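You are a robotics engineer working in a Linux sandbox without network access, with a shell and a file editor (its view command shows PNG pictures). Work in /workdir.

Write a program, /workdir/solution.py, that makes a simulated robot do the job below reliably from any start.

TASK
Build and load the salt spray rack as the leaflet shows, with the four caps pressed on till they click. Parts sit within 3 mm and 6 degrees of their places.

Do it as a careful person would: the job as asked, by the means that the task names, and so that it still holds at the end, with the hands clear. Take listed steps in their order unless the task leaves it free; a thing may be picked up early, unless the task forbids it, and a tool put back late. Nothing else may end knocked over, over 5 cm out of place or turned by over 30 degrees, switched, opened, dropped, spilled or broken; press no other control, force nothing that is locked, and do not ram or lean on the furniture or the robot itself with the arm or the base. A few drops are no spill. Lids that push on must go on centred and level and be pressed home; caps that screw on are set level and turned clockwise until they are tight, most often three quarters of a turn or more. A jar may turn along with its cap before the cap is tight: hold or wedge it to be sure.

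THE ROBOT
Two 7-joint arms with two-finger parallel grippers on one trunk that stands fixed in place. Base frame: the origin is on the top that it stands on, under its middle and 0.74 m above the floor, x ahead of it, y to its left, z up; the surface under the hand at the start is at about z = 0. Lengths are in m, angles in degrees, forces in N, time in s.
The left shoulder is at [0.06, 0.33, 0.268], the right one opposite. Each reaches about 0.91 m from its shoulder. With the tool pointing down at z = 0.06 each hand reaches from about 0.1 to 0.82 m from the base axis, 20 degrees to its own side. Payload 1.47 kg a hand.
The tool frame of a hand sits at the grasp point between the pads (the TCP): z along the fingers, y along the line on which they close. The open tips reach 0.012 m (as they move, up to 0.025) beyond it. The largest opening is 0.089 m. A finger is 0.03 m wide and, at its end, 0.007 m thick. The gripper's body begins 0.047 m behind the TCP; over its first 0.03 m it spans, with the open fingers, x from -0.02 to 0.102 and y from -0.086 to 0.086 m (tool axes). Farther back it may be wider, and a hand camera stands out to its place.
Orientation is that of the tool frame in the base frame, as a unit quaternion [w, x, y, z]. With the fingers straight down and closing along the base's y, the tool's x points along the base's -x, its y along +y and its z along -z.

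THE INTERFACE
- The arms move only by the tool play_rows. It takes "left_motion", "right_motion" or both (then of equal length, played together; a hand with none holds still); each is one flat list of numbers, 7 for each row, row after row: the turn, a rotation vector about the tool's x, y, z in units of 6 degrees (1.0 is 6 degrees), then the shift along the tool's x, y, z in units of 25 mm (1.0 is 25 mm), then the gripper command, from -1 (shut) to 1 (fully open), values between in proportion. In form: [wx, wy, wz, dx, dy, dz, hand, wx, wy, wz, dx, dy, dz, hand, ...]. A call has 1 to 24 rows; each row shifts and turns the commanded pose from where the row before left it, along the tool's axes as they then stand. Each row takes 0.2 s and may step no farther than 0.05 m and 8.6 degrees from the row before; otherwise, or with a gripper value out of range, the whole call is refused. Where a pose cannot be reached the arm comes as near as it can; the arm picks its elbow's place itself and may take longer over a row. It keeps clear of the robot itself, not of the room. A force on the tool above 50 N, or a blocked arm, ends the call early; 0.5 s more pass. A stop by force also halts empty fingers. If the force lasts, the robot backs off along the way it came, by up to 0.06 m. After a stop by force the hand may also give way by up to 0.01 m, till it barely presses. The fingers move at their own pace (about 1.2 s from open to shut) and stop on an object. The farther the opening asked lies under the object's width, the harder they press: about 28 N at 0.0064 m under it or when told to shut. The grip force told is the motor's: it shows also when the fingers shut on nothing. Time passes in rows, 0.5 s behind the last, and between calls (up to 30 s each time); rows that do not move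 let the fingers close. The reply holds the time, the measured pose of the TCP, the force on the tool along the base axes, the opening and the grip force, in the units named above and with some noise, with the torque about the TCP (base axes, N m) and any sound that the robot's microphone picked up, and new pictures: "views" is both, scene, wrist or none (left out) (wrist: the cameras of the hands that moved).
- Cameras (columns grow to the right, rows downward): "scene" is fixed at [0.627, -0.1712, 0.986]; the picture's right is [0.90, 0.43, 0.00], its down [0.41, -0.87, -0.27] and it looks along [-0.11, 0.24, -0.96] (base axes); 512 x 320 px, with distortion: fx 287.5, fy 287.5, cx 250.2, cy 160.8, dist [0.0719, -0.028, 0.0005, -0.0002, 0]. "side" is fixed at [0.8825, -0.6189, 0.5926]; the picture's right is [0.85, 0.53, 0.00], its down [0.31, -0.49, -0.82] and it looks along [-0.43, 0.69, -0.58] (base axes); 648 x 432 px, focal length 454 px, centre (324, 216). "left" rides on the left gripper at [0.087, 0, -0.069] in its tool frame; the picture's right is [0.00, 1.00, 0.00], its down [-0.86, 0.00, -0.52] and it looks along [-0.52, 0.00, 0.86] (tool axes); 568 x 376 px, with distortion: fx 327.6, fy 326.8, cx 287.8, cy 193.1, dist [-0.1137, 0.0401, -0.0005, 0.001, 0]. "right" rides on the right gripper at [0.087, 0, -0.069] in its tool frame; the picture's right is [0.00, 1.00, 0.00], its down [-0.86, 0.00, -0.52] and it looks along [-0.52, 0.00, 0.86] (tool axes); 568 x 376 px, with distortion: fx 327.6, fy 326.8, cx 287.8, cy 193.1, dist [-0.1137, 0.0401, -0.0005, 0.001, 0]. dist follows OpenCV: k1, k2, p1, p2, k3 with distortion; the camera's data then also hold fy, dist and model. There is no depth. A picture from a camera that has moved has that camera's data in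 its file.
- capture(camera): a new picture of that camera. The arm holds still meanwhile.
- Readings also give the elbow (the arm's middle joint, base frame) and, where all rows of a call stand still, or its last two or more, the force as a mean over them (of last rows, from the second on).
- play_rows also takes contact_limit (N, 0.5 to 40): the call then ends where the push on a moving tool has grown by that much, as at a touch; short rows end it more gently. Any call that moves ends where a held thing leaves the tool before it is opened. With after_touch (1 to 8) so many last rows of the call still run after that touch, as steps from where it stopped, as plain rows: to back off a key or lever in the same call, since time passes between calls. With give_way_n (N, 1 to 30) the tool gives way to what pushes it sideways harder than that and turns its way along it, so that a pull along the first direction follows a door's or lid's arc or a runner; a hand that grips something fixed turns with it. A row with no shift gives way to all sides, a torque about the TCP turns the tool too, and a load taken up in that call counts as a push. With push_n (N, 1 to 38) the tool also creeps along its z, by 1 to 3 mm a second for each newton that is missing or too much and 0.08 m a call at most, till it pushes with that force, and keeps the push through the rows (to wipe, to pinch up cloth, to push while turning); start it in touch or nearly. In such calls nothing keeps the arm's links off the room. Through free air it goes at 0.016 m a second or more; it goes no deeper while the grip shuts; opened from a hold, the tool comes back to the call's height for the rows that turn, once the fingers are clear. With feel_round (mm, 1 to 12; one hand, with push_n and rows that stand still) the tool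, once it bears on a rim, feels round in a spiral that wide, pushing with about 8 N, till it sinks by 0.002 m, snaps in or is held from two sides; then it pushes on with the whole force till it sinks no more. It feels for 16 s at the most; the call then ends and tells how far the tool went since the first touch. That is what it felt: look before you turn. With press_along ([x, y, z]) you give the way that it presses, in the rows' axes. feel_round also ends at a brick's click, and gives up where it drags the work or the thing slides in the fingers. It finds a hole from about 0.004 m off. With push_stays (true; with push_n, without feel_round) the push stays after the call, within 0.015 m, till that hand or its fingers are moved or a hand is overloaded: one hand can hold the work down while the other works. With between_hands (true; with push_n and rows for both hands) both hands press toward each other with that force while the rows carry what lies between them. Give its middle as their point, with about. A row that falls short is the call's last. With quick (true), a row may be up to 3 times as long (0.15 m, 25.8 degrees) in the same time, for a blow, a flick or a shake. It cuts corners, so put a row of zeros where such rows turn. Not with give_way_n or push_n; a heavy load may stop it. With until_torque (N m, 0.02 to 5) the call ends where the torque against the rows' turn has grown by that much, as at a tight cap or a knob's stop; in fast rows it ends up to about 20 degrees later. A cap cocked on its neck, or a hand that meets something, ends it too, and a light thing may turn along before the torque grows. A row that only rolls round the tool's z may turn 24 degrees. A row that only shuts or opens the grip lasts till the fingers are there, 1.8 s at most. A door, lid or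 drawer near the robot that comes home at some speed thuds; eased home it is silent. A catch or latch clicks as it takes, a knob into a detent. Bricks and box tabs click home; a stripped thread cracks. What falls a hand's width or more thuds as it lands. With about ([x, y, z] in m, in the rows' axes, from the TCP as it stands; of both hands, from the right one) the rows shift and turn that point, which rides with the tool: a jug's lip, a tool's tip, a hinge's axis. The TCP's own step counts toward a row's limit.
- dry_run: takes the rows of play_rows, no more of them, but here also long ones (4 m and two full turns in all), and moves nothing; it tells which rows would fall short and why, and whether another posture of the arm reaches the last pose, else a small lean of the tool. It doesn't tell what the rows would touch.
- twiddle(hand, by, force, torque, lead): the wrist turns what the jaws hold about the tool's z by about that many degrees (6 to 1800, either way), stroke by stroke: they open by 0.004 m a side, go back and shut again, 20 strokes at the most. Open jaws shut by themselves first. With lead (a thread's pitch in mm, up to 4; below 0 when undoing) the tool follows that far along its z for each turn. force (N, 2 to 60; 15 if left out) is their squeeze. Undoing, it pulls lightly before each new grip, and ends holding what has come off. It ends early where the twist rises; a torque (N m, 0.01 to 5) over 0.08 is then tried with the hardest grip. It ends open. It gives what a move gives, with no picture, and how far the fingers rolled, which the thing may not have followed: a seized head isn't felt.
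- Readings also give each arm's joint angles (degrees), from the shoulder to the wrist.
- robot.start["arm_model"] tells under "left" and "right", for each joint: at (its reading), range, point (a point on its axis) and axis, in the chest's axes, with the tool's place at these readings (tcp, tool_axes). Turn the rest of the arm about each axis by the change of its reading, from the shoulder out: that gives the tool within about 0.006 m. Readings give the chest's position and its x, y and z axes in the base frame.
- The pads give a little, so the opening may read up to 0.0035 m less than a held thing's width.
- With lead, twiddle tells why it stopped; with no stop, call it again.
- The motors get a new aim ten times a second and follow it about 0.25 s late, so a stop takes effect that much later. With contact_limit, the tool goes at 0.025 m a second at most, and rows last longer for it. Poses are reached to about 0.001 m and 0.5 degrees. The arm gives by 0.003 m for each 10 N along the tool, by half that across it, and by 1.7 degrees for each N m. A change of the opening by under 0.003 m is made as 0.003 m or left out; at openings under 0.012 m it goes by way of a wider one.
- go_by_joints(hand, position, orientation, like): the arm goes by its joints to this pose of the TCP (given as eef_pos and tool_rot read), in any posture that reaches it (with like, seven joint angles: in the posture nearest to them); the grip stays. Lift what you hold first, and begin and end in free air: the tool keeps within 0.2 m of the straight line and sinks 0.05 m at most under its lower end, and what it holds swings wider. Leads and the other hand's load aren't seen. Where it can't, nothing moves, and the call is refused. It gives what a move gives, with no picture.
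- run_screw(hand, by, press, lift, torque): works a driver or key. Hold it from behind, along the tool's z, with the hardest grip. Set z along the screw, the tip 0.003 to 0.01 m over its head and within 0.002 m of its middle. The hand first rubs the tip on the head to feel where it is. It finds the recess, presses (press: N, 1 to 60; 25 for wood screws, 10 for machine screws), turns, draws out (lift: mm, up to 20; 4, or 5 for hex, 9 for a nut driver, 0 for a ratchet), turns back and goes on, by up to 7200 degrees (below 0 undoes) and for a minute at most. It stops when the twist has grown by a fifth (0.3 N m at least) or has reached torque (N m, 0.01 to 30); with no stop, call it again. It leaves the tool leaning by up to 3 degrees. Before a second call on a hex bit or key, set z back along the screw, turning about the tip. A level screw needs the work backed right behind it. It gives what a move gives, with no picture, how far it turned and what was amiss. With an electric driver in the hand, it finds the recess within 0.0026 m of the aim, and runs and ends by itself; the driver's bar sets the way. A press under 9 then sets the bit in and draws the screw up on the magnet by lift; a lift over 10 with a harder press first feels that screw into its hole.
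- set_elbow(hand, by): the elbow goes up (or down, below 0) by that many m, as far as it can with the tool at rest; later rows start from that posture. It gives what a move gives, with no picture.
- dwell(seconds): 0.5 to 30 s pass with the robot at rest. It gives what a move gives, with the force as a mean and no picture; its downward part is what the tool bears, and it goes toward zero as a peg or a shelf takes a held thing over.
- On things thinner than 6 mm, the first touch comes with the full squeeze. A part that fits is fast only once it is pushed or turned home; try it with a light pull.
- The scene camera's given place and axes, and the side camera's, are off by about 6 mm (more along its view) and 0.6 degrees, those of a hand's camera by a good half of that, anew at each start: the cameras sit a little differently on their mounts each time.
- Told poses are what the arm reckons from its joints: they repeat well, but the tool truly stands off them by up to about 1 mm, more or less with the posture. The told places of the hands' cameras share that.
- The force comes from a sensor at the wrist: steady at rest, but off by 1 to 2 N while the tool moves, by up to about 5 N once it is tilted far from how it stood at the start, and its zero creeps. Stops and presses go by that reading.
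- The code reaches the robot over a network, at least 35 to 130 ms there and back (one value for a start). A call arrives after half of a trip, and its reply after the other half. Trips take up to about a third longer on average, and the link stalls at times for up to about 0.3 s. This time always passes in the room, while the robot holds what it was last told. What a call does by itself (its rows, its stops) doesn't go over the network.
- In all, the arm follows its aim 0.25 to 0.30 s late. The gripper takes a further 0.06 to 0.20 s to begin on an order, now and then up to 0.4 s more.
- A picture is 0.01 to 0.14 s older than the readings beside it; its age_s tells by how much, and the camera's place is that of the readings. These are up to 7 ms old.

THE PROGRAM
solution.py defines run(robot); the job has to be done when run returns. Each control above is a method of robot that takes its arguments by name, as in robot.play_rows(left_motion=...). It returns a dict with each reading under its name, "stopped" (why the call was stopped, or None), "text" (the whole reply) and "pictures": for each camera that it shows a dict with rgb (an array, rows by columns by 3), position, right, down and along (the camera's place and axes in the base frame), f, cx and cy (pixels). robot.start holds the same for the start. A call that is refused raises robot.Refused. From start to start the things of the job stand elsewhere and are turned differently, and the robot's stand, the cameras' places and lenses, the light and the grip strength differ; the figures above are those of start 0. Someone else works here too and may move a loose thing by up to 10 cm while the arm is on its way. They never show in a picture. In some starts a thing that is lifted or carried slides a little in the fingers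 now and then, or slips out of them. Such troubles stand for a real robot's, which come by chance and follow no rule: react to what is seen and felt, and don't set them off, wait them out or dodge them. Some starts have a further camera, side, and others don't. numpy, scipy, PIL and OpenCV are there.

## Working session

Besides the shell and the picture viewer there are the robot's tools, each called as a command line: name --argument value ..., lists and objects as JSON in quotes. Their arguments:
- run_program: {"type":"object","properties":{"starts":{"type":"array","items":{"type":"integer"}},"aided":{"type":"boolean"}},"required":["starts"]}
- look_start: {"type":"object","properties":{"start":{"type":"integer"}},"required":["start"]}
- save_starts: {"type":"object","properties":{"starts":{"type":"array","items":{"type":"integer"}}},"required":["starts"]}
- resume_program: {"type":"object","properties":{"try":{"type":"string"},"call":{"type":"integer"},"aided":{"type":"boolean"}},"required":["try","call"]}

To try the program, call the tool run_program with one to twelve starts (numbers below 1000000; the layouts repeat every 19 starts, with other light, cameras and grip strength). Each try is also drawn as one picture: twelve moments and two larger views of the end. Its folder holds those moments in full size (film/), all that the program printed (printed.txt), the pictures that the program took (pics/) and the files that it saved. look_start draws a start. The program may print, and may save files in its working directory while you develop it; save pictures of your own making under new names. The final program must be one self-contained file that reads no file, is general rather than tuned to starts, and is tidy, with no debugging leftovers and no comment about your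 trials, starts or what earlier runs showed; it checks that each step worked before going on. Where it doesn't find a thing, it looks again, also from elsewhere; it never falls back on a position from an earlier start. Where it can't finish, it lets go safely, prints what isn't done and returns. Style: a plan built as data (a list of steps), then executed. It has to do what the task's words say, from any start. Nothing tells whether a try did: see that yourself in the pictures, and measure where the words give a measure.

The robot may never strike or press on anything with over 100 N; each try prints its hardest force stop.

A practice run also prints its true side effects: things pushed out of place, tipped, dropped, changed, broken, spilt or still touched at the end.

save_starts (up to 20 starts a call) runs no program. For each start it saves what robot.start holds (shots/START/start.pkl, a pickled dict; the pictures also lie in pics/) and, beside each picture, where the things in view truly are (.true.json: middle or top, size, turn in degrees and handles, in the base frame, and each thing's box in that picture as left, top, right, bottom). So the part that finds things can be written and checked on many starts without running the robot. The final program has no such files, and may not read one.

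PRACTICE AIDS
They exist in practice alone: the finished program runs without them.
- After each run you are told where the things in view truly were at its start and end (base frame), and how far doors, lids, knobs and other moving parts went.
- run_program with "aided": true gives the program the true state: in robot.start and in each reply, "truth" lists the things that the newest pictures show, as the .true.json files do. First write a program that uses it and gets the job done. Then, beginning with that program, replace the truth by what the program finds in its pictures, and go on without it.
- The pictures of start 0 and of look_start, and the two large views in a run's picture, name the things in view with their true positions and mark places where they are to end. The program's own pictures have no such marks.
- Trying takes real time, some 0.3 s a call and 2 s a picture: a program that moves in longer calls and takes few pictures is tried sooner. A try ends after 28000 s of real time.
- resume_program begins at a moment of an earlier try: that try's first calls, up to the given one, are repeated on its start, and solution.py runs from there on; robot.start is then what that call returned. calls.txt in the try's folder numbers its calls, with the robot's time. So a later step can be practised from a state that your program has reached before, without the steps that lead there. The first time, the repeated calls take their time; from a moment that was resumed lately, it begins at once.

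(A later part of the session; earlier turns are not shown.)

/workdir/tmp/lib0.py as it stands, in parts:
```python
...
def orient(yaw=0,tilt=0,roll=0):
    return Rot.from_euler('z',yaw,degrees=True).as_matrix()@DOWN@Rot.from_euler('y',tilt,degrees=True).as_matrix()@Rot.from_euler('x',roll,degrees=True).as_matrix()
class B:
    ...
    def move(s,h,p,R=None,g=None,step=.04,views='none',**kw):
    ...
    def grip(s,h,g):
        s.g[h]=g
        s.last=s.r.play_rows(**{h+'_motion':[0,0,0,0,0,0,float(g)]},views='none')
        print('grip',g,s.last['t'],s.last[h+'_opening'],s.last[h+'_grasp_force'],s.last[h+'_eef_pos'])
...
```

View /workdir/tmp/v.png

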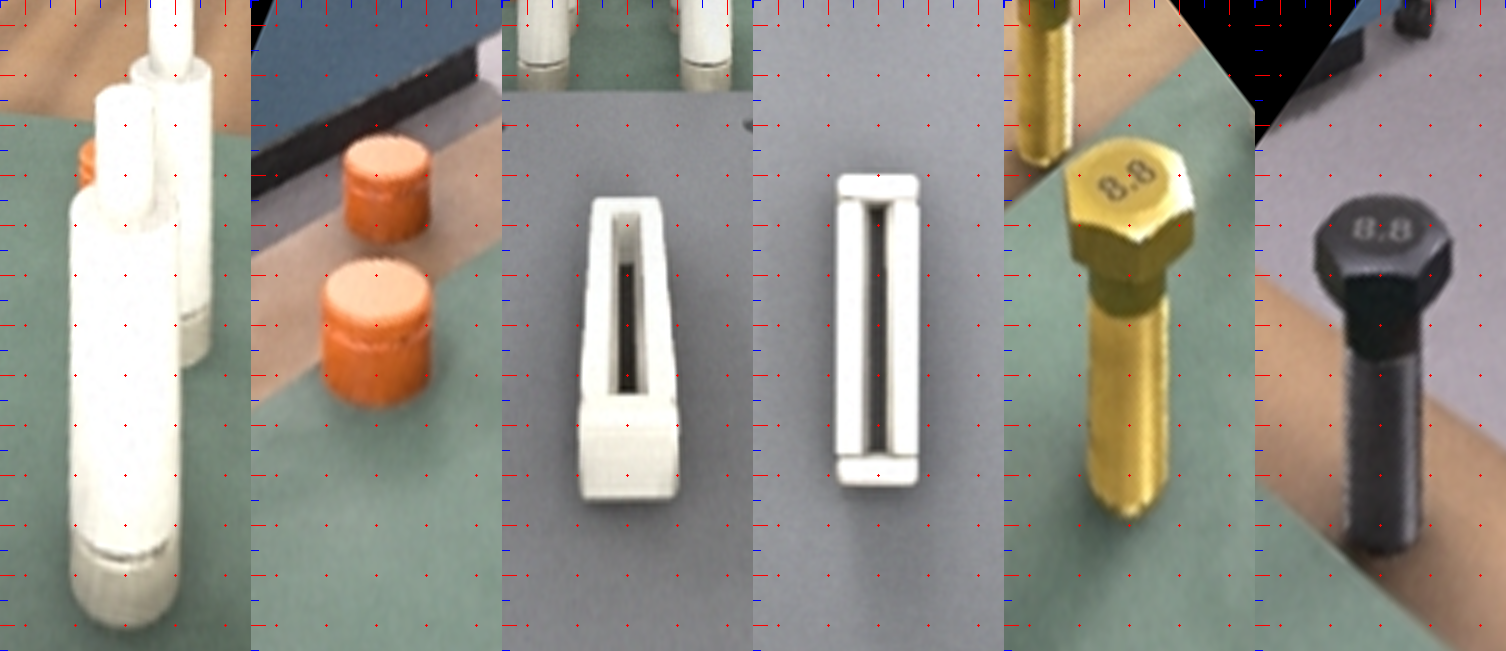

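```bash
cd /workdir; cat tmp/lib0.py > solution.py; cat >> solution.py <<'E'
def rows(b,h,rs,**kw):
    b.last=b.r.play_rows(**{h+'_motion':[float(x) for r in rs for x in r]},**kw)
    L=b.last; print('  rows t',L['t'],L[h+'_eef_pos'],L[h+'_tool_rot'],'F',L[h+'_ft_force'],'T',L[h+'_torque'],L[h+'_opening'],L[h+'_grasp_force'],L['stopped'],[(k,v) for k,v in L.items() if not k.startswith(('left','right','chest')) and k not in('t','text','truth','pictures','stopped')])
    return L
def tr(b,name):
    r=b.r.capture(camera='scene')
    print('   TRUTH',[(t['centre'],t['yaw'],t['tilt']) for t in r['truth'] if name in t['name']])
def run(robot):
    b=B(robot); h='right'
    b.move('left',[.42,.35,.33])
    b.move(h,[.56,-.22,.15],orient(-90))
    print('zero rows')
    for i in range(3): rows(b,h,[[0,0,0,0,0,0,1]])
    print('steps 0.5 mm x')
    for i in range(6): rows(b,h,[[0,0,0,.02,0,0,1]])
    for i in range(6): rows(b,h,[[0,0,0,-.02,0,0,1]])
    print('turn+shift')
    rows(b,h,[[0,0,1.4,1.9,0,0,1]])
    rows(b,h,[[0,0,-1.4,-1.9,0,0,1]])
    b.move(h,[.555,-.23,.06],orient(0))
    for g in (1,.35,0,-.25,-.5,-.75,-1):
        b.grip(h,g); b.move(h,[.555,-.23,.045])
        rows(b,h,[[0,0,0,0,0,.1,g]]*12,contact_limit=3)
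        rows(b,h,[[0,0,0,0,0,0,g]]*2)
        rows(b,h,[[0,0,0,0,0,-.6,g]])
    b.move(h,[.555,-.23,.16]); b.grip(h,0)
    b.move(h,[.475,-.18,.16],orient(-90)); robot.capture(camera=h)
    b.move(h,[.475,-.18,.085]); robot.capture(camera=h)
    b.grip(h,-1); robot.capture(camera=h)
    b.move(h,[.475,-.18,.15]); robot.capture(camera=h); robot.capture(camera='side'); tr(b,'post')
    b.move(h,[.485,.095,.15]);b.move(h,[.485,.095,.115]); robot.capture(camera=h); tr(b,'rack post')
    rows(b,h,[[0,0,0,0,0,.1,-1]]*12,contact_limit=5)
    rows(b,h,[[0,0,0,0,0,0,-1]]*2,push_n=10,feel_round=4); print(b.last['text'])
    tr(b,'rack post'); robot.capture(camera=h)
    b.grip(h,0); b.move(h,[.485,.095,.17]); tr(b,'rack post')
    b.move(h,[.475,-.245,.16])
    b.move(h,[.475,-.245,.085])
    b.grip(h,-1)
    b.move(h,[.475,-.245,.15])
    b.move(h,[.487,-.093,.15]);b.move(h,[.487,-.093,.115]); robot.capture(camera=h); tr(b,'rack post')
    rows(b,h,[[0,0,0,0,0,.1,-1]]*12,contact_limit=5)
    rows(b,h,[[0,0,0,0,0,0,-1]]*2,push_n=10,feel_round=4); print(b.last['text'][-400:])
    tr(b,'rack post'); robot.capture(camera=h)
    b.grip(h,0); b.move(h,[.485,-.095,.17]); tr(b,'rack')
    # rail
    b.move(h,[.615,0,.17]); b.grip(h,.2); b.move(h,[.615,0,.038]); b.grip(h,-1); robot.capture(camera=h)
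    b.move(h,[.615,0,.15]); b.move(h,[.485,0,.15]); b.move(h,[.485,0,.14]); robot.capture(camera=h); tr(b,'rail')
    rows(b,h,[[0,0,0,0,0,.1,-1]]*14,contact_limit=8); tr(b,'rail');robot.capture(camera='side')
    b.grip(h,.1); b.move(h,[.485,0,.18]); tr(b,'rail')
    # cap
    b.move(h,[.627,-.214,.18]); b.move(h,[.627,-.214,.04]); b.grip(h,-1); robot.capture(camera=h)
    b.move(h,[.627,-.214,.17]); b.move(h,[.485,-.095,.17]);b.move(h,[.485,-.095,.152]); robot.capture(camera=h); tr(b,'cap')
    rows(b,h,[[0,0,0,0,0,.05,-1]]*20,contact_limit=5); tr(b,'cap')
    rows(b,h,[[0,0,0,0,0,0,-1]]*10,push_n=15); tr(b,'cap')
    rows(b,h,[[0,0,0,0,0,0,-1]]*10,push_n=36); tr(b,'cap'); robot.capture(camera=h)
    b.grip(h,0); b.move(h,[.485,-.095,.18]); b.grip(h,-1); tr(b,'cap')
    b.move(h,[.485,-.095,.158])
    rows(b,h,[[0,0,0,0,0,.05,-1]]*20,contact_limit=5); tr(b,'cap')
    rows(b,h,[[0,0,0,0,0,0,-1]]*10,push_n=38); tr(b,'cap')
    b.move(h,[.485,-.095,.2]);robot.capture(camera=h); tr(b,'')
E
```

```text
(no output)
```

run_program --starts '[0]' --aided true

```text
start 0: the program ran to its end; ended at 166 s after 137 calls; force stops 0; side effects: none; picture: runs/004_start0/film.png
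truly, at the start (base frame, m): steel coupon middle [0.395, 0.3, 0.045], turned 90.0 degrees; rack post middle [0.405, -0.18, 0.058], turned 90.0 degrees; rack post middle [0.405, -0.245, 0.058], turned 90.0 degrees; rack post middle [0.475, -0.18, 0.058], turned 90.0 degrees; rack post middle [0.475, -0.245, 0.058], turned 90.0 degrees; hanging rail middle [0.553, 0.0, 0.023], turned 90.0 degrees; yellow zinc specimen bolt middle [0.421, 0.175, 0.04], turned 109.0 degrees; black oxide specimen bolt middle [0.656, 0.204, 0.03], turned -18.0 degrees; hanging rail middle [0.615, 0.0, 0.023], turned 90.0 degrees; yellow zinc specimen bolt middle [0.335, 0.24, 0.03], turned -120.0 degrees; black oxide specimen bolt middle [0.535, 0.302, 0.04], turned 54.0 degrees; post cap middle [0.675, -0.273, 0.009], turned 25.0 degrees; post cap middle [0.627, -0.214, 0.019], turned 8.0 degrees; post cap middle [0.431, -0.318, 0.019], turned 105.0 degrees; post cap middle [0.504, -0.306, 0.019], turned 44.0 degrees; salt spray rack leaflet middle [0.241, -0.044, 0.133], turned 89.0 degrees
truly, at the end (base frame, m): steel coupon middle [0.395, 0.3, 0.045], turned 90.0 degrees; rack post middle [0.405, -0.18, 0.058], turned 90.0 degrees; rack post middle [0.405, -0.245, 0.058], turned 90.0 degrees; rack post middle [0.484, 0.095, 0.068], turned 92.0 degrees; rack post middle [0.485, -0.096, 0.068], turned 89.0 degrees; hanging rail middle [0.553, 0.0, 0.023], turned 90.0 degrees; yellow zinc specimen bolt middle [0.421, 0.175, 0.04], turned 109.0 degrees; black oxide specimen bolt middle [0.656, 0.204, 0.03], turned -18.0 degrees; hanging rail middle [0.485, -0.001, 0.099], turned 90.0 degrees; yellow zinc specimen bolt middle [0.335, 0.24, 0.03], turned -120.0 degrees; black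 oxide specimen bolt middle [0.535, 0.302, 0.04], turned 54.0 degrees; post cap middle [0.675, -0.273, 0.009], turned 25.0 degrees; post cap middle [0.485, -0.096, 0.113], turned 4.0 degrees; post cap middle [0.431, -0.318, 0.019], turned 105.0 degrees; post cap middle [0.504, -0.306, 0.019], turned 44.0 degrees; rack base middle [0.439, -0.001, 0.029], turned 90.0 degrees
09], 25.0, 0), ([0.488, -0.093, 0.123], 7.0, 1), ([0.431, -0.318, 0.019], 105.0, 0), ([0.504, -0.306, 0.019], 44.0, 0)]
  rows t 152.1 [0.4904, -0.0936, 0.1305] [0.003, 0.703, 0.711, 0.006] F [-8.4, -7.7, 35.7] T [-0.13, 0.61, 0.04] 0.0221 27.3 None [('heard', 'snap')]
   TRUTH [([0.675, -0.273, 0.009], 25.0, 0), ([0.49, -0.093, 0.113], 5.0, 4), ([0.431, -0.318, 0.019], 105.0, 0), ([0.504, -0.306, 0.019], 44.0, 0)]
grip 0 154.8 0.0448 0.1 [0.489, -0.0942, 0.1302]
right t 155.8 err mm [ -4.6  -0.7 -21.6] deg [-0.49  0.32 -0.  ] F [-0.2, -0.3, -0.8] J [25.4, 6.4, 3.8, 121.5, -0.4, 51.5, -61.4] None
grip -1 157.2 0.0 18.2 [0.4809, -0.0958, 0.1585]
   TRUTH [([0.675, -0.273, 0.009], 25.0, 0), ([0.485, -0.096, 0.113], 5.0, 0), ([0.431, -0.318, 0.019], 105.0, 0), ([0.504, -0.306, 0.019], 44.0, 0)]
right t 158.1 err mm [0.5 0.1 0.2] deg [0. 0. 0.] F [-0.5, -0.6, -0.4] J [25.4, 7.2, 3.7, 120.4, -1.0, 51.7, -61.0] None
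  rows t 161.6 [0.4865, -0.0943, 0.1452] [0.004, 0.703, 0.711, 0.004] F [-0.6, -0.7, 0.8] T [0.06, -0.05, 0.01] 0.0 17.9 stopped in row 14 (right hand): the force on the tool changed by as much as was asked; the commanded pose now lies on the row's line, as far along as the tool got [('stopped in row 14 (right hand)', "the force on the tool changed by as much as was asked; the commanded pose now lies on the row's line, as far along as the tool got")]
   TRUTH [([0.675, -0.273, 0.009], 25.0, 0), ([0.485, -0.095, 0.113], 5.0, 0), ([0.431, -0.318, 0.019], 105.0, 0), ([0.504, -0.306, 0.019], 44.0, 0)]
  rows t 164.3 [0.4949, -0.092, 0.1451] [0.013, 0.703, 0.711, 0.016] F [-2.6, -5.6, 38.0] T [-0.27, 0.14, 0.07] 0.0 22.1 None []
   TRUTH [([0.675, -0.273, 0.009], 25.0, 0), ([0.494, -0.093, 0.113], 5.0, 6), ([0.431, -0.318, 0.019], 105.0, 0), ([0.504, -0.306, 0.019], 44.0, 0)]
right t 165.4 err mm [ -7.4  -2.3 -26.2] deg [ 1.54 -0.07  0.  ] F [0.1, -0.2, -0.6] J [25.0, 4.5, 4.3, 121.2, -0.8, 53.6, -60.9] None
   TRUTH [([0.395, 0.3, 0.045], 90.0, 0), ([0.405, -0.18, 0.058], 90.0, 0), ([0.405, -0.245, 0.058], 90.0, 0), ([0.484, 0.095, 0.068], 92.0, 0), ([0.485, -0.096, 0.068], 89.0, 0), ([0.553, 0.0, 0.023], 90.0, 0), ([0.421, 0.175, 0.04], 109.0, 0), ([0.656, 0.204, 0.03], -18.0, 0), ([0.485, -0.001, 0.099], 90.0, 0), ([0.335, 0.24, 0.03], -120.0, 0), ([0.535, 0.302, 0.04], 54.0, 0), ([0.675, -0.273, 0.009], 25.0, 0), ([0.485, -0.096, 0.113], 4.0, 0), ([0.431, -0.318, 0.019], 105.0, 0), ([0.504, -0.306, 0.019], 44.0, 0), ([0.439, -0.001, 0.029], 90.0, 0)]
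```

```bash
cd /workdir; d=$(ls -d runs/*start0 | tail -1); echo $d; sed 's/ J \[[^]]*\]//' $d/printed.txt | grep -v -e '^left_' -e '^right_' -e '^chest' | cut -c1-330
```

```text
runs/004_start0
left t 1.2 err mm [0.1 0.3 0.4] deg [0.11 0.11 0.  ] F [-0.4, 0.2, -0.3] None
right t 4.3 err mm [ 0.  -0.6 -0.6] deg [-0.    0.16  0.08] F [0.3, -0.1, -0.2] None
zero rows
  rows t 5.1 [0.5601, -0.2198, 0.1499] [-0.001, 0.708, 0.707, 0.001] F [0.1, -0.3, -0.1] T [0.04, 0.02, 0.0] 0.0888 0.0 None []
  rows t 5.9 [0.5601, -0.2198, 0.1499] [-0.001, 0.708, 0.707, 0.001] F [0.0, -0.3, -0.2] T [0.05, 0.0, 0.0] 0.0888 0.0 None []
  rows t 6.7 [0.5601, -0.2198, 0.1499] [-0.001, 0.708, 0.707, 0.001] F [0.2, -0.1, 0.1] T [0.01, 0.04, 0.0] 0.0888 0.0 None []
steps 0.5 mm x
  rows t 7.5 [0.5601, -0.2199, 0.1499] [-0.001, 0.708, 0.707, 0.001] F [0.3, -0.3, 0.1] T [0.04, 0.05, -0.01] 0.0888 0.0 None []
  rows t 8.3 [0.5599, -0.2189, 0.1497] [-0.001, 0.708, 0.707, 0.001] F [0.1, 0.0, -0.2] T [0.0, 0.02, 0.0] 0.0888 0.0 None []
  rows t 9.1 [0.5599, -0.219, 0.1497] [-0.001, 0.708, 0.707, 0.001] F [0.2, 0.2, -0.1] T [-0.02, 0.04, 0.01] 0.0888 0.0 None []
  rows t 9.9 [0.5599, -0.219, 0.1496] [-0.001, 0.708, 0.707, 0.001] F [0.1, -0.1, -0.3] T [0.02, 0.01, 0.0] 0.0888 0.0 None []
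  rows t 10.7 [0.5603, -0.2176, 0.1499] [-0.001, 0.708, 0.707, 0.001] F [-0.1, -0.4, 0.1] T [0.05, -0.01, -0.01] 0.0888 0.1 None []
  rows t 11.6 [0.5602, -0.2175, 0.1499] [-0.001, 0.708, 0.707, 0.001] F [-0.1, -0.2, 0.2] T [0.04, -0.02, 0.0] 0.0888 0.0 None []
  rows t 12.4 [0.5602, -0.2175, 0.1499] [-0.001, 0.708, 0.707, 0.001] F [0.1, -0.1, 0.1] T [0.01, 0.0, 0.0] 0.0888 0.0 None []
  rows t 13.2 [0.5602, -0.2175, 0.1499] [-0.001, 0.708, 0.707, 0.001] F [-0.1, -0.2, 0.0] T [0.03, -0.01, 0.0] 0.0888 0.0 None []
  rows t 14.0 [0.5597, -0.2191, 0.1498] [-0.001, 0.708, 0.707, 0.001] F [0.1, -0.3, 0.0] T [0.05, 0.02, 0.0] 0.0888 0.1 None []
  rows t 14.8 [0.5597, -0.219, 0.1498] [-0.001, 0.708, 0.707, 0.001] F [-0.1, -0.2, -0.3] T [0.03, -0.01, 0.0] 0.0888 0.0 None []
  rows t 15.6 [0.5604, -0.2199, 0.1498] [-0.001, 0.708, 0.707, 0.001] F [0.0, -0.2, -0.2] T [0.03, 0.0, 0.0] 0.0888 0.0 None []
  rows t 16.4 [0.5604, -0.2198, 0.1498] [-0.001, 0.708, 0.707, 0.001] F [-0.2, -0.2, -0.1] T [0.03, -0.02, 0.0] 0.0888 0.0 None []
turn+shift
  rows t 17.2 [0.5604, -0.1729, 0.1502] [0.0, 0.758, 0.653, 0.001] F [-0.1, -0.2, 0.0] T [0.03, 0.0, 0.01] 0.0888 0.0 None []
  rows t 18.0 [0.5525, -0.2198, 0.15] [0.0, 0.707, 0.707, 0.001] F [0.2, 0.2, 0.1] T [-0.02, 0.04, 0.0] 0.0888 0.1 None []
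right t 21.2 err mm [0.2 0.2 0.1] deg [-0.11 -0.11  0.11] F [0.3, -0.1, 0.0] None
grip 1 22.0 0.0888 0.0 [0.5556, -0.2303, 0.06]
right t 22.8 err mm [-0.2  0.4  0.4] deg [ 0.    0.11 -0.11] F [-0.1, -0.1, 0.0] None
  rows t 25.7 [0.5554, -0.2298, 0.0219] [-0.001, 0.001, 1.0, 0.0] F [-0.4, 0.0, 0.6] T [-0.01, 0.0, -0.02] 0.0888 0.0 stopped in row 11 (right hand): the force on the tool changed by as much as was asked; the commanded pose now lies on the row's line, as far along as the tool got [('stopped in row 11 (right hand)', "the force on
  rows t 26.7 [0.5554, -0.2299, 0.022] [-0.001, 0.001, 1.0, 0.001] F [-0.3, -0.1, 0.4] T [0.04, -0.03, -0.01] 0.0888 0.0 None []
  rows t 27.5 [0.5544, -0.2303, 0.0366] [-0.001, 0.001, 1.0, 0.001] F [0.3, -0.1, -0.2] T [0.03, 0.05, -0.01] 0.0888 0.1 None []
grip 0.35 28.9 0.06 0.0 [0.5546, -0.2302, 0.0367]
right t 29.7 err mm [-0.1  0.2  0. ] deg [-0.   -0.11 -0.  ] F [-0.1, -0.2, 0.2] None
  rows t 31.8 [0.556, -0.2298, 0.0326] [-0.001, 0.001, 1.0, 0.001] F [0.1, -0.3, 0.3] T [0.05, 0.03, 0.01] 0.06 0.0 stopped in row 7 (right hand): the force on the tool changed by as much as was asked; the commanded pose now lies on the row's line, as far along as the tool got [('stopped in row 7 (right hand)', "the force on the
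  rows t 32.8 [0.5553, -0.2298, 0.0325] [-0.001, 0.001, 1.0, 0.001] F [-0.3, -0.5, 0.5] T [0.06, 0.0, 0.0] 0.06 0.0 None []
  rows t 33.6 [0.5555, -0.2293, 0.048] [0.0, 0.001, 1.0, 0.001] F [0.1, -0.2, -0.2] T [0.03, 0.01, 0.01] 0.06 0.1 None []
grip 0 34.8 0.0448 0.1 [0.5555, -0.2293, 0.0479]
right t 35.6 err mm [-0.4  0.2 -0.7] deg [0.   0.11 0.  ] F [0.2, -0.1, 0.2] None
  rows t 37.5 [0.5549, -0.2298, 0.0329] [-0.001, 0.001, 1.0, 0.0] F [-0.1, 0.1, 0.6] T [-0.03, 0.02, 0.0] 0.0448 0.6 stopped in row 7 (right hand): the force on the tool changed by as much as was asked; the commanded pose now lies on the row's line, as far along as the tool got [('stopped in row 7 (right hand)', "the force on th
  rows t 38.5 [0.5549, -0.2298, 0.033] [0.0, 0.001, 1.0, 0.001] F [0.3, -0.2, 0.2] T [0.04, 0.04, 0.0] 0.0448 0.0 None []
  rows t 39.3 [0.5542, -0.2307, 0.0481] [0.0, 0.001, 1.0, 0.001] F [0.0, -0.5, -0.2] T [0.09, 0.02, 0.0] 0.0448 0.1 None []
grip -0.25 40.5 0.0328 0.1 [0.5545, -0.2304, 0.0483]
right t 41.3 err mm [0.5 0.1 0.1] deg [0. 0. 0.] F [0.4, -0.1, 0.2] None
  rows t 43.2 [0.5553, -0.2296, 0.0342] [0.0, 0.001, 1.0, 0.0] F [-0.2, -0.5, 0.5] T [0.06, 0.04, -0.01] 0.0328 0.0 stopped in row 6 (right hand): the force on the tool changed by as much as was asked; the commanded pose now lies on the row's line, as far along as the tool got [('stopped in row 6 (right hand)', "the force on the
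  rows t 44.2 [0.5553, -0.2296, 0.0342] [0.0, 0.001, 1.0, 0.001] F [0.0, -0.3, 0.1] T [0.05, 0.03, 0.0] 0.0328 0.2 None []
  rows t 45.0 [0.5544, -0.23, 0.0491] [0.0, 0.001, 1.0, 0.001] F [-0.1, -0.5, -0.4] T [0.07, -0.01, -0.01] 0.0328 0.0 None []
grip -0.5 46.0 0.0221 0.1 [0.5546, -0.23, 0.0493]
right t 46.8 err mm [0.  0.3 0.1] deg [0. 0. 0.] F [0.0, -0.1, -0.1] None
  rows t 48.7 [0.5556, -0.2298, 0.0347] [0.0, 0.001, 1.0, 0.001] F [-0.2, -0.1, 0.1] T [0.01, -0.03, 0.01] 0.0221 0.1 stopped in row 6 (right hand): the force on the tool changed by as much as was asked; the commanded pose now lies on the row's line, as far along as the tool got [('stopped in row 6 (right hand)', "the force on t
  rows t 49.7 [0.5556, -0.2298, 0.0347] [0.0, 0.001, 1.0, 0.001] F [-0.1, -0.1, 0.0] T [0.03, -0.01, 0.0] 0.0221 0.1 None []
  rows t 50.5 [0.5556, -0.2295, 0.0501] [0.0, 0.001, 1.0, 0.001] F [-0.1, -0.4, -0.3] T [0.06, 0.0, -0.02] 0.0221 0.1 None []
grip -0.75 51.7 0.0109 0.1 [0.5557, -0.2295, 0.05]
right t 52.5 err mm [-0.2  0.1 -0.4] deg [0. 0. 0.] F [-0.2, -0.6, 0.0] None
  rows t 54.4 [0.5551, -0.2304, 0.0347] [0.0, 0.001, 1.0, 0.001] F [-0.3, -0.3, 1.3] T [0.03, 0.05, 0.0] 0.0109 0.1 stopped in row 6 (right hand): the force on the tool changed by as much as was asked; the commanded pose now lies on the row's line, as far along as the tool got [('stopped in row 6 (right hand)', "the force on the
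  rows t 55.4 [0.5551, -0.2304, 0.0347] [0.0, 0.001, 1.0, 0.001] F [0.2, 0.0, 0.5] T [0.01, 0.01, 0.0] 0.0109 0.1 None []
  rows t 56.2 [0.5544, -0.2302, 0.0491] [0.0, 0.001, 1.0, 0.001] F [-0.1, -0.1, -0.5] T [0.02, -0.01, 0.0] 0.0109 0.0 None []
grip -1 57.4 0.0 22.7 [0.5545, -0.2302, 0.0491]
right t 58.2 err mm [0.4 0.2 0.4] deg [0. 0. 0.] F [-0.3, 0.1, -0.5] None
  rows t 60.1 [0.5556, -0.23, 0.0339] [0.0, 0.001, 1.0, 0.001] F [-0.2, -0.2, 0.0] T [0.04, -0.04, 0.0] 0.0 23.1 stopped in row 7 (right hand): the force on the tool changed by as much as was asked; the commanded pose now lies on the row's line, as far along as the tool got [('stopped in row 7 (right hand)', "the force on the to
  rows t 61.1 [0.5556, -0.23, 0.0339] [0.0, 0.001, 1.0, 0.001] F [0.0, -0.2, 0.3] T [0.04, -0.01, 0.01] 0.0 22.6 None []
  rows t 61.9 [0.5548, -0.23, 0.0491] [0.0, 0.001, 1.0, 0.001] F [-0.2, -0.2, -0.1] T [0.04, -0.03, 0.0] 0.0 23.1 None []
right t 63.1 err mm [ 0.4 -0.3  0.1] deg [-0.   -0.11 -0.  ] F [-0.4, -0.5, -0.2] None
grip 0 64.5 0.044 0.0 [0.5558, -0.2301, 0.1597]
right t 67.5 err mm [0.1 0.3 0.3] deg [ 0.08 -0.08  0.16] F [0.3, -0.3, -0.3] None
right t 68.6 err mm [ 0.8 -0.1 -0.4] deg [ 0.16 -0.   -0.16] F [0.1, -0.2, 0.0] None
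grip -1 70.4 0.0221 27.7 [0.4754, -0.1803, 0.0845]
right t 71.5 err mm [-0.8 -0.1 -0.2] deg [0. 0. 0.] F [0.0, -0.4, -0.2] None
   TRUTH [([0.405, -0.18, 0.058], 90.0, 0), ([0.405, -0.245, 0.058], 90.0, 0), ([0.475, -0.18, 0.123], 90.0, 0), ([0.475, -0.245, 0.058], 90.0, 0), ([0.675, -0.273, 0.009], 25.0, 0), ([0.627, -0.214, 0.019], 8.0, 0), ([0.431, -0.318, 0.019], 105.0, 0), ([0.504, -0.306, 0.019], 44.0, 0)]
right t 73.8 err mm [1.  0.5 0.5] deg [-0.08 -0.08  0.08] F [-0.2, -0.2, -0.3] None
right t 75.4 err mm [-0.5  0.6  0.4] deg [ 0.08  0.08 -0.08] F [-0.4, -0.2, -0.5] None
   TRUTH [([0.405, -0.18, 0.058], 90.0, 0), ([0.405, -0.245, 0.058], 90.0, 0), ([0.484, 0.096, 0.089], 90.0, 0), ([0.475, -0.245, 0.058], 90.0, 0)]
  rows t 78.3 [0.485, 0.0951, 0.0948] [0.001, 0.707, 0.707, -0.002] F [0.0, -0.8, 0.9] T [-0.03, -0.03, 0.0] 0.0221 28.1 stopped in row 11 (right hand): the force on the tool changed by as much as was asked; the commanded pose now lies on the row's line, as far along as the tool got [('stopped in row 11 (right hand)', "the force
  rows t 95.5 [0.4842, 0.0935, 0.0946] [-0.005, 0.701, 0.713, 0.005] F [-2.2, 2.3, 8.7] T [0.19, -0.06, 0.02] 0.0221 27.6 None [('the right tool went since the first touch', [-0.0009, -0.0018, -0.0003])]
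t: 95.5
right joints allow a turn about the tool's z of: [250.0, -160.0]
the right tool went since the first touch: [-0.0009, -0.0018, -0.0003]
   TRUTH [([0.405, -0.18, 0.058], 90.0, 0), ([0.405, -0.245, 0.058], 90.0, 0), ([0.484, 0.094, 0.068], 92.0, 0), ([0.475, -0.245, 0.058], 90.0, 0)]
grip 0 98.3 0.0445 0.0 [0.4842, 0.0933, 0.0938]
right t 99.3 err mm [-0.9 -4.6 -7. ] deg [-0.08  0.08 -0.  ] F [-0.2, -0.3, -0.4] None
   TRUTH [([0.405, -0.18, 0.058], 90.0, 0), ([0.405, -0.245, 0.058], 90.0, 0), ([0.484, 0.094, 0.068], 92.0, 0), ([0.475, -0.245, 0.058], 90.0, 0)]
right t 101.8 err mm [0.  0.2 1.5] deg [-0.08 -0.08  0.16] F [0.4, -0.4, -0.1] None
right t 102.8 err mm [-0.3  0.6  0.3] deg [ 0.   -0.16  0.  ] F [-0.1, -0.2, 0.4] None
grip -1 104.4 0.0221 27.8 [0.4746, -0.2445, 0.0854]
right t 105.6 err mm [ 0.3 -0.5  0. ] deg [0.   0.   0.16] F [-0.2, -0.3, -0.6] None
right t 107.0 err mm [ 0.2  1.3 -0.1] deg [0. 0. 0.] F [-0.1, -0.1, -0.5] None
right t 107.8 err mm [-0.2 -0.3  1.3] deg [-0.08  0.24  0.  ] F [-0.1, -0.7, -0.5] None
   TRUTH [([0.405, -0.18, 0.058], 90.0, 0), ([0.405, -0.245, 0.058], 90.0, 0), ([0.484, 0.094, 0.068], 92.0, 0), ([0.487, -0.094, 0.088], 90.0, 0)]
  rows t 109.6 [0.4868, -0.0936, 0.1092] [0.0, 0.702, 0.712, -0.001] F [-0.1, -0.4, 0.7] T [0.03, 0.02, 0.02] 0.0221 27.8 stopped in row 5 (right hand): the force on the tool changed by as much as was asked; the commanded pose now lies on the row's line, as far along as the tool got [('stopped in row 5 (right hand)', "the force 
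  rows t 116.7 [0.4834, -0.0946, 0.0957] [0.003, 0.703, 0.711, 0.006] F [-0.4, -0.7, 0.7] T [0.05, -0.03, 0.01] 0.0221 27.6 stopped in row 2 (right hand): it sank and bears again, or is held from two sides; the commanded pose is now the measured one [('the right tool went since the first touch', [-0.0038, -0.0012, -0.0133]), ('s
_elbow: [0.1621, -0.273, 0.542]
right joints allow a turn about the tool's z of: [280.0, -120.0]
the right tool went since the first touch: [-0.0038, -0.0012, -0.0133]
stopped in row 2 (right hand): it sank and bears again, or is held from two sides; the commanded pose is now the measured one
   TRUTH [([0.405, -0.18, 0.058], 90.0, 0), ([0.405, -0.245, 0.058], 90.0, 0), ([0.484, 0.094, 0.068], 92.0, 0), ([0.484, -0.095, 0.069], 90.0, 2)]
grip 0 118.2 0.0445 0.0 [0.4835, -0.0945, 0.0957]
right t 119.2 err mm [ 0.2 -0.4  0.2] deg [0. 0. 0.] F [-0.2, -0.6, -0.3] None
   TRUTH [([0.405, -0.18, 0.058], 90.0, 0), ([0.405, -0.245, 0.058], 90.0, 0), ([0.484, 0.094, 0.068], 92.0, 0), ([0.484, -0.096, 0.068], 90.0, 0), ([0.439, -0.001, 0.029], 90.0, 0)]
right t 120.9 err mm [-0.3  1.1 -0.4] deg [ 0.24 -0.08  0.  ] F [-0.4, -0.4, 0.2] None
grip 0.2 122.1 0.0536 0.1 [0.6144, 0.001, 0.1692]
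right t 123.6 err mm [ 0.8 -0.2  0.1] deg [0.08 0.08 0.  ] F [-0.3, -0.3, 0.0] None
grip -1 125.0 0.0339 27.7 [0.6159, -0.0001, 0.0382]
right t 126.3 err mm [-1.  -0.9 -1.4] deg [0.16 0.   0.  ] F [0.2, -0.4, -1.4] None
right t 127.8 err mm [0.6 0.5 0.5] deg [-0.16 -0.   -0.  ] F [0.2, -0.3, -1.5] None
right t 128.6 err mm [0.3 0.3 1.2] deg [0. 0. 0.] F [-0.2, -0.4, -1.3] None
   TRUTH [([0.553, 0.0, 0.023], 90.0, 0), ([0.485, 0.001, 0.126], 90.0, 0)]
  rows t 132.1 [0.4858, 0.0008, 0.115] [0.003, 0.703, 0.711, 0.004] F [-0.1, -0.8, -0.6] T [0.11, 0.02, 0.01] 0.0339 28.4 stopped in row 14 (right hand): the force on the tool changed by as much as was asked; the commanded pose now lies on the row's line, as far along as the tool got [('stopped in row 14 (right hand)', "the forc
   TRUTH [([0.553, 0.0, 0.023], 90.0, 0), ([0.486, 0.001, 0.1], 90.0, 0)]
grip 0.1 133.5 0.0483 0.1 [0.4859, 0.0009, 0.115]
right t 134.5 err mm [-0.6 -1.  -0.6] deg [0. 0. 0.] F [-0.2, -0.5, -0.4] None
   TRUTH [([0.553, 0.0, 0.023], 90.0, 0), ([0.485, 0.0, 0.099], 90.0, 0)]
right t 136.6 err mm [0.9 0.  0.3] deg [ 0.16  0.16 -0.16] F [0.0, -0.5, -0.5] None
right t 138.2 err mm [-0.3 -0.2 -0.7] deg [-0.08 -0.08  0.16] F [-0.2, -0.8, -0.4] None
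grip -1 139.8 0.0216 28.2 [0.6271, -0.214, 0.0396]
right t 141.4 err mm [-0.5 -0.6  0. ] deg [0.08 0.08 0.  ] F [0.1, -0.5, -0.3] None
right t 143.0 err mm [-0.3  0.  -0.4] deg [-0.08 -0.08 -0.  ] F [0.5, -0.3, -0.7] None
right t 143.8 err mm [0.9 0.4 0.6] deg [0. 0. 0.] F [0.0, -0.3, -0.3] None
   TRUTH [([0.675, -0.273, 0.009], 25.0, 0), ([0.486, -0.094, 0.131], 7.0, 0), ([0.431, -0.318, 0.019], 105.0, 0), ([0.504, -0.306, 0.019], 44.0, 0)]
  rows t 146.7 [0.486, -0.0945, 0.1447] [0.002, 0.703, 0.711, 0.004] F [-0.1, -0.7, 0.7] T [0.06, 0.01, 0.02] 0.0216 28.4 stopped in row 10 (right hand): the force on the tool changed by as much as was asked; the commanded pose now lies on the row's line, as far along as the tool got [('stopped in row 10 (right hand)', "the forc
   TRUTH [([0.675, -0.273, 0.009], 25.0, 0), ([0.486, -0.094, 0.123], 7.0, 0), ([0.431, -0.318, 0.019], 105.0, 0), ([0.504, -0.306, 0.019], 44.0, 0)]
  rows t 149.4 [0.4877, -0.0934, 0.1445] [0.004, 0.702, 0.712, 0.007] F [-2.6, -1.8, 14.9] T [0.02, 0.06, 0.01] 0.0216 27.4 None []
   TRUTH [([0.675, -0.273, 0.009], 25.0, 0), ([0.488, -0.093, 0.123], 7.0, 1), ([0.431, -0.318, 0.019], 105.0, 0), ([0.504, -0.306, 0.019], 44.0, 0)]
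  rows t 152.1 [0.4904, -0.0936, 0.1305] [0.003, 0.703, 0.711, 0.006] F [-8.4, -7.7, 35.7] T [-0.13, 0.61, 0.04] 0.0221 27.3 None [('heard', 'snap')]
   TRUTH [([0.675, -0.273, 0.009], 25.0, 0), ([0.49, -0.093, 0.113], 5.0, 4), ([0.431, -0.318, 0.019], 105.0, 0), ([0.504, -0.306, 0.019], 44.0, 0)]
grip 0 154.8 0.0448 0.1 [0.489, -0.0942, 0.1302]
right t 155.8 err mm [ -4.6  -0.7 -21.6] deg [-0.49  0.32 -0.  ] F [-0.2, -0.3, -0.8] None
grip -1 157.2 0.0 18.2 [0.4809, -0.0958, 0.1585]
   TRUTH [([0.675, -0.273, 0.009], 25.0, 0), ([0.485, -0.096, 0.113], 5.0, 0), ([0.431, -0.318, 0.019], 105.0, 0), ([0.504, -0.306, 0.019], 44.0, 0)]
right t 158.1 err mm [0.5 0.1 0.2] deg [0. 0. 0.] F [-0.5, -0.6, -0.4] None
  rows t 161.6 [0.4865, -0.0943, 0.1452] [0.004, 0.703, 0.711, 0.004] F [-0.6, -0.7, 0.8] T [0.06, -0.05, 0.01] 0.0 17.9 stopped in row 14 (right hand): the force on the tool changed by as much as was asked; the commanded pose now lies on the row's line, as far along as the tool got [('stopped in row 14 (right hand)', "the force
   TRUTH [([0.675, -0.273, 0.009], 25.0, 0), ([0.485, -0.095, 0.113], 5.0, 0), ([0.431, -0.318, 0.019], 105.0, 0), ([0.504, -0.306, 0.019], 44.0, 0)]
  rows t 164.3 [0.4949, -0.092, 0.1451] [0.013, 0.703, 0.711, 0.016] F [-2.6, -5.6, 38.0] T [-0.27, 0.14, 0.07] 0.0 22.1 None []
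   TRUTH [([0.675, -0.273, 0.009], 25.0, 0), ([0.494, -0.093, 0.113], 5.0, 6), ([0.431, -0.318, 0.019], 105.0, 0), ([0.504, -0.306, 0.019], 44.0, 0)]
right t 165.4 err mm [ -7.4  -2.3 -26.2] deg [ 1.54 -0.07  0.  ] F [0.1, -0.2, -0.6] None
   TRUTH [([0.395, 0.3, 0.045], 90.0, 0), ([0.405, -0.18, 0.058], 90.0, 0), ([0.405, -0.245, 0.058], 90.0, 0), ([0.484, 0.095, 0.068], 92.0, 0), ([0.485, -0.096, 0.068], 89.0, 0), ([0.553, 0.0, 0.023], 90.0, 0), ([0.421, 0.175, 0.04], 109.0, 0), ([0.656, 0.204, 0.03], -18.0, 0), ([0.485, -0.001, 0.099], 90.0, 0), ([0.335, 0.24, 
```

```bash
cd /workdir; cat > tmp/lib1.py <<'E'
import numpy as np, time, json
from scipy.spatial.transform import Rotation as Rot
def Rq(q): return Rot.from_quat([q[1],q[2],q[3],q[0]]).as_matrix()
DOWN=np.diag([-1.,1,-1])
def orient(yaw=0,tilt=0,roll=0):
    return Rot.from_euler('z',yaw,degrees=True).as_matrix()@DOWN@Rot.from_euler('y',tilt,degrees=True).as_matrix()@Rot.from_euler('x',roll,degrees=True).as_matrix()
def frame(z,x):
    z=np.array(z,float); z/=np.linalg.norm(z); x=np.array(x,float); x-=z*(x@z); x/=np.linalg.norm(x); return np.c_[x,np.cross(z,x),z]
class B:
    def __init__(s,robot):
        s.r=robot; s.last=robot.start; s.g={'left':1,'right':1}; s.c={h:s.pose(h) for h in s.g}
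    def pose(s,h): return np.array(s.last[h+'_eef_pos']),Rq(s.last[h+'_tool_rot'])
    def sync(s,h): s.c[h]=s.pose(h)
    def show(s,h,tag=''):
        p,R=s.c[h]; q,Q=s.pose(h); L=s.last
        print(tag,h[0],L['t'],q,'err',np.round((q-p)*1e3,1),np.round(np.degrees(Rot.from_matrix(Q@R.T).as_rotvec()),1),'F',L[h+'_ft_force'],'w',L[h+'_opening'],L[h+'_grasp_force'],'J',np.round(L[h+'_joint angles']).astype(int),(L['stopped'] or '')[:110],[(k,v) for k,v in L.items() if not k.startswith(('left','right','chest','stopped')) and k not in('t','text','truth','pictures')] or '')
    def move(s,h,p,R=None,g=None,step=.04,views='none',**kw):
        p0,R0=s.c[h]; R=R0 if R is None else R; p=np.array(p,float)
        if g is not None: s.g[h]=g
        w=Rot.from_matrix(R0.T@R).as_rotvec()
        n=int(max(1,np.ceil(np.linalg.norm(p-p0)/step),np.ceil(np.degrees(np.linalg.norm(w))/8)))
        rows=[]
        for i in range(n):
            Ri=R0@Rot.from_rotvec(w*i/n).as_matrix()
            rows+=[*(np.degrees(w/n)/6),*(Ri.T@(p-p0)/n/.025),s.g[h]]
        rows=[float(x) for x in rows]
        for k in range(0,len(rows),168):
            s.last=s.r.play_rows(**{h+'_motion':rows[k:k+168]},views=views if k+168>=len(rows) else 'none',**kw)
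        s.c[h]=(p,R); s.show(h)
        if s.last['stopped']: s.sync(h)
        return s.last
    def grip(s,h,g):
        s.g[h]=g
        s.last=s.r.play_rows(**{h+'_motion':[0,0,0,0,0,0,float(g)]},views='none'); s.show(h,'grip')
    def tr(s,name):
        r=s.r.capture(camera='scene')
        print('   TRUTH',[(t['centre'],t['yaw'],t['tilt']) for t in r['truth'] if name in t['name']])
E
cat tmp/lib1.py > solution.py; cat >> solution.py <<'E'
def run(robot):
    b=B(robot)
    b.move('left',[.5,.3,.3],orient(90)); b.move('right',[.55,-.12,.25],orient(-90))
    b.move('left',[.5,.3,.3],orient(170)); 
    b.move('left',[.55,.13,.27],frame([0,-.856,.517],[0,.517,.856]))
    robot.capture(camera='left')
    b.move('right',[.55,-.12,.25],orient(-180)); robot.capture(camera='left')
    b.grip('right',-.5); robot.capture(camera='left')
    b.move('right',[.55,-.12,.25],orient(-270)); robot.capture(camera='left')
    b.grip('right',0); robot.capture(camera='left')
    b.move('right',[.55,-.12,.25],orient(-180))
    b.move('left',[.55,.2,.3],frame([0,-1,0],[0,0,1]))
    # upside-down cap
    b.move('right',[.676,-.313,.1],orient(-180)); robot.capture(camera='right')
    b.move('right',[.676,-.313,.035]); b.grip('right',-1); robot.capture(camera='right')
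    b.move('right',[.676,-.313,.1]); b.move('right',[.55,-.2,.25]); b.tr('cap')
    b.move('right',[.55,-.026,.25],frame([0,1,0],[1,0,0])); robot.capture(camera='right')
    b.grip('left',-.1)
    b.move('left',[.55,.07,.25]); robot.capture(camera='left'); b.tr('cap')
    b.move('left',[.55,.035,.25]); robot.capture(camera='left')
    b.move('left',[.55,.018,.25],step=.002,contact_limit=3); robot.capture(camera='left'); robot.capture(camera='side')
    b.move('left',b.c['left'][0]+[0,.0015,0])
    b.grip('left',-1); b.show('right'); b.grip('right',-.1); b.move('right',[.55,-.1,.25]); robot.capture(camera='left'); b.tr('cap')
    b.move('right',[.5,-.3,.25],orient(-180))
    b.move('left',[.55,.1,.2],orient(170));  robot.capture(camera='left'); b.tr('cap')
    r=robot.go_by_joints(hand='left',position=[.55,.1,.2],orientation=b.last['left_tool_rot']); b.last=r; b.show('left','joints')
    b.move('left',[.55,.1,.25])
    print(robot.dry_run(left_motion=[0,0,0,12,0,0,-1,0,0,0,2,0,0,-1,0,0,40,-14,0,0,-1])['text'])
E
```

```text
(no output)
```

run_program --starts '[1]' --aided true

```text
start 1: the program ran to its end; ended at 65 s after 47 calls; force stops 0; side effects: none; picture: runs/005_start1/film.png
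truly, at the start (base frame, m): steel coupon middle [0.395, 0.25, 0.045], turned 90.0 degrees; rack post middle [0.405, -0.23, 0.058], turned 90.0 degrees; rack post middle [0.405, -0.295, 0.058], turned 90.0 degrees; rack post middle [0.475, -0.23, 0.058], turned 90.0 degrees; rack post middle [0.475, -0.295, 0.058], turned 90.0 degrees; hanging rail middle [0.553, -0.05, 0.023], turned 90.0 degrees; yellow zinc specimen bolt middle [0.428, 0.117, 0.04], turned 167.0 degrees; black oxide specimen bolt middle [0.439, 0.192, 0.04], turned -38.0 degrees; hanging rail middle [0.615, -0.05, 0.023], turned 90.0 degrees; yellow zinc specimen bolt middle [0.606, 0.11, 0.04], turned 149.0 degrees; black oxide specimen bolt middle [0.629, 0.166, 0.04], turned -143.0 degrees; post cap middle [0.408, -0.387, 0.019], turned 106.0 degrees; post cap middle [0.574, -0.28, 0.019], turned 49.0 degrees; post cap middle [0.676, -0.313, 0.009], turned 35.0 degrees; post cap middle [0.482, -0.383, 0.019], turned 66.0 degrees; salt spray rack leaflet middle [0.237, -0.056, 0.133], turned 92.0 degrees
truly, at the end (base frame, m): steel coupon middle [0.395, 0.25, 0.045], turned 90.0 degrees; rack post middle [0.405, -0.23, 0.058], turned 90.0 degrees; rack post middle [0.405, -0.295, 0.058], turned 90.0 degrees; rack post middle [0.475, -0.23, 0.058], turned 90.0 degrees; rack post middle [0.475, -0.295, 0.058], turned 90.0 degrees; hanging rail middle [0.553, -0.05, 0.023], turned 90.0 degrees; black oxide specimen bolt middle [0.439, 0.192, 0.04], turned -38.0 degrees; hanging rail middle [0.615, -0.05, 0.023], turned 90.0 degrees; yellow zinc specimen bolt middle [0.606, 0.11, 0.04], turned 149.0 degrees; black oxide specimen bolt middle [0.629, 0.166, 0.04], turned -143.0 degrees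; post cap middle [0.408, -0.387, 0.019], turned 106.0 degrees; post cap middle [0.574, -0.28, 0.019], turned 49.0 degrees; post cap middle [0.522, 0.013, 0.021], turned -85.0 degrees; post cap middle [0.482, -0.383, 0.019], turned 66.0 degrees; green kit board middle [0.495, -0.05, 0.019], turned 90.0 degrees; rack base middle [0.44, -0.05, 0.029], turned 90.0 degrees
08] err [-0.1 -0.3  0.8] [-0.   0.1  0.1] F [0.2, 0.8, 0.0] w 0.0211 27.7 J [ 45  29 -43 117 107 101 -47]  
grip l 41.6 [0.5505 0.1997 0.2996] err [ 0.5 -0.3 -0.4] [0. 0. 0.] F [-0.1, 0.0, 0.5] w 0.0403 0.0 J [  34   32  -59  113   96  123 -134]  
 l 43.0 [0.5497 0.07   0.2495] err [-0.3  0.  -0.5] [0. 0. 0.] F [0.0, 0.3, 1.1] w 0.0403 0.1 J [  47   34  -53  118  107  110 -137]  
   TRUTH [([0.408, -0.387, 0.019], 106.0, 0), ([0.574, -0.28, 0.019], 49.0, 0), ([0.55, 0.003, 0.253], 0.0, 90), ([0.482, -0.383, 0.019], 66.0, 0)]
 l 44.0 [0.5505 0.0353 0.2499] err [ 0.5  0.3 -0.1] [0. 0. 0.] F [0.0, -0.4, 0.7] w 0.0403 0.0 J [  50   33  -51  118  110  106 -136]  
 l 46.5 [0.5502 0.0176 0.2495] err [ 0.2 -0.4 -0.5] [0. 0. 0.] F [-0.4, 0.0, 0.8] w 0.0403 0.1 J [  51   33  -50  117  111  104 -136]  
 l 47.5 [0.5505 0.019  0.2495] err [ 0.5 -0.5 -0.5] [0. 0. 0.] F [-0.5, 0.1, 0.7] w 0.0403 0.1 J [  51   33  -50  117  111  104 -136]  
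grip l 53.2 [0.5501 0.019  0.2495] err [ 0.1 -0.5 -0.5] [0. 0. 0.] F [-2.3, -0.2, 0.8] w 0.0301 27.7 J [  51   33  -50  117  111  104 -136]  
 r 53.2 [ 0.55   -0.0262  0.2507] err [ 0.  -0.2  0.7] [-0.2  0.   0.2] F [2.0, 0.6, -0.1] w 0.0211 28.0 J [ 45  29 -43 117 107 101 -47]  
grip r 54.4 [ 0.5499 -0.0246  0.2549] err [-0.1  1.4  4.9] [ 0.2 -0.2  0.2] F [0.5, 2.0, 6.6] w 0.0391 0.0 J [ 45  29 -43 117 107 101 -47]  [('heard', 'thud')]
 r 55.5 [ 0.5476 -0.0954  0.2501] err [-2.4  4.6  0.1] [0.2 0.2 0.5] F [-0.4, 3.5, -0.9] w 0.04 0.0 J [ 39  31 -47 118 101 109 -48]  
   TRUTH [([0.408, -0.387, 0.019], 106.0, 0), ([0.574, -0.28, 0.019], 49.0, 0), ([0.522, 0.013, 0.021], -85.0, 86), ([0.482, -0.383, 0.019], 66.0, 0)]
 r 58.7 [ 0.4994 -0.3002  0.2506] err [-0.6 -0.2  0.6] [ 0.1 -0.1  0.1] F [0.1, 0.5, 0.0] w 0.04 0.1 J [ 60 -11 -53 120 -10  67  11]  
 l 62.3 [0.5505 0.1002 0.1995] err [ 0.5  0.2 -0.5] [0.2 0.1 0.1] F [0.0, 0.2, -0.1] w 0.0 20.3 J [ 84  36 -73 100  37  72  -9]  
   TRUTH [([0.408, -0.387, 0.019], 106.0, 0), ([0.574, -0.28, 0.019], 49.0, 0), ([0.522, 0.013, 0.021], -85.0, 86), ([0.482, -0.383, 0.019], 66.0, 0)]
joints l 63.4 [0.5501 0.1    0.1997] err [ 0.1  0.  -0.3] [0.1 0.1 0.1] F [-0.1, 0.1, 0.1] w 0.0 20.8 J [ 83  35 -72 101  35  71  -8]  
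 l 64.4 [0.5501 0.1    0.2503] err [0.1 0.  0.3] [ 0.1 -0.   0.1] F [0.1, 0.0, 0.1] w 0.0 20.6 J [ 83  32 -74  95  31  77  -6]  
left hand would fall short: row 1, 2, 3 (row 1: the arm is stretched; short by 0.155 m and 0.0 degrees; another posture of the arm reaches the last pose)
```

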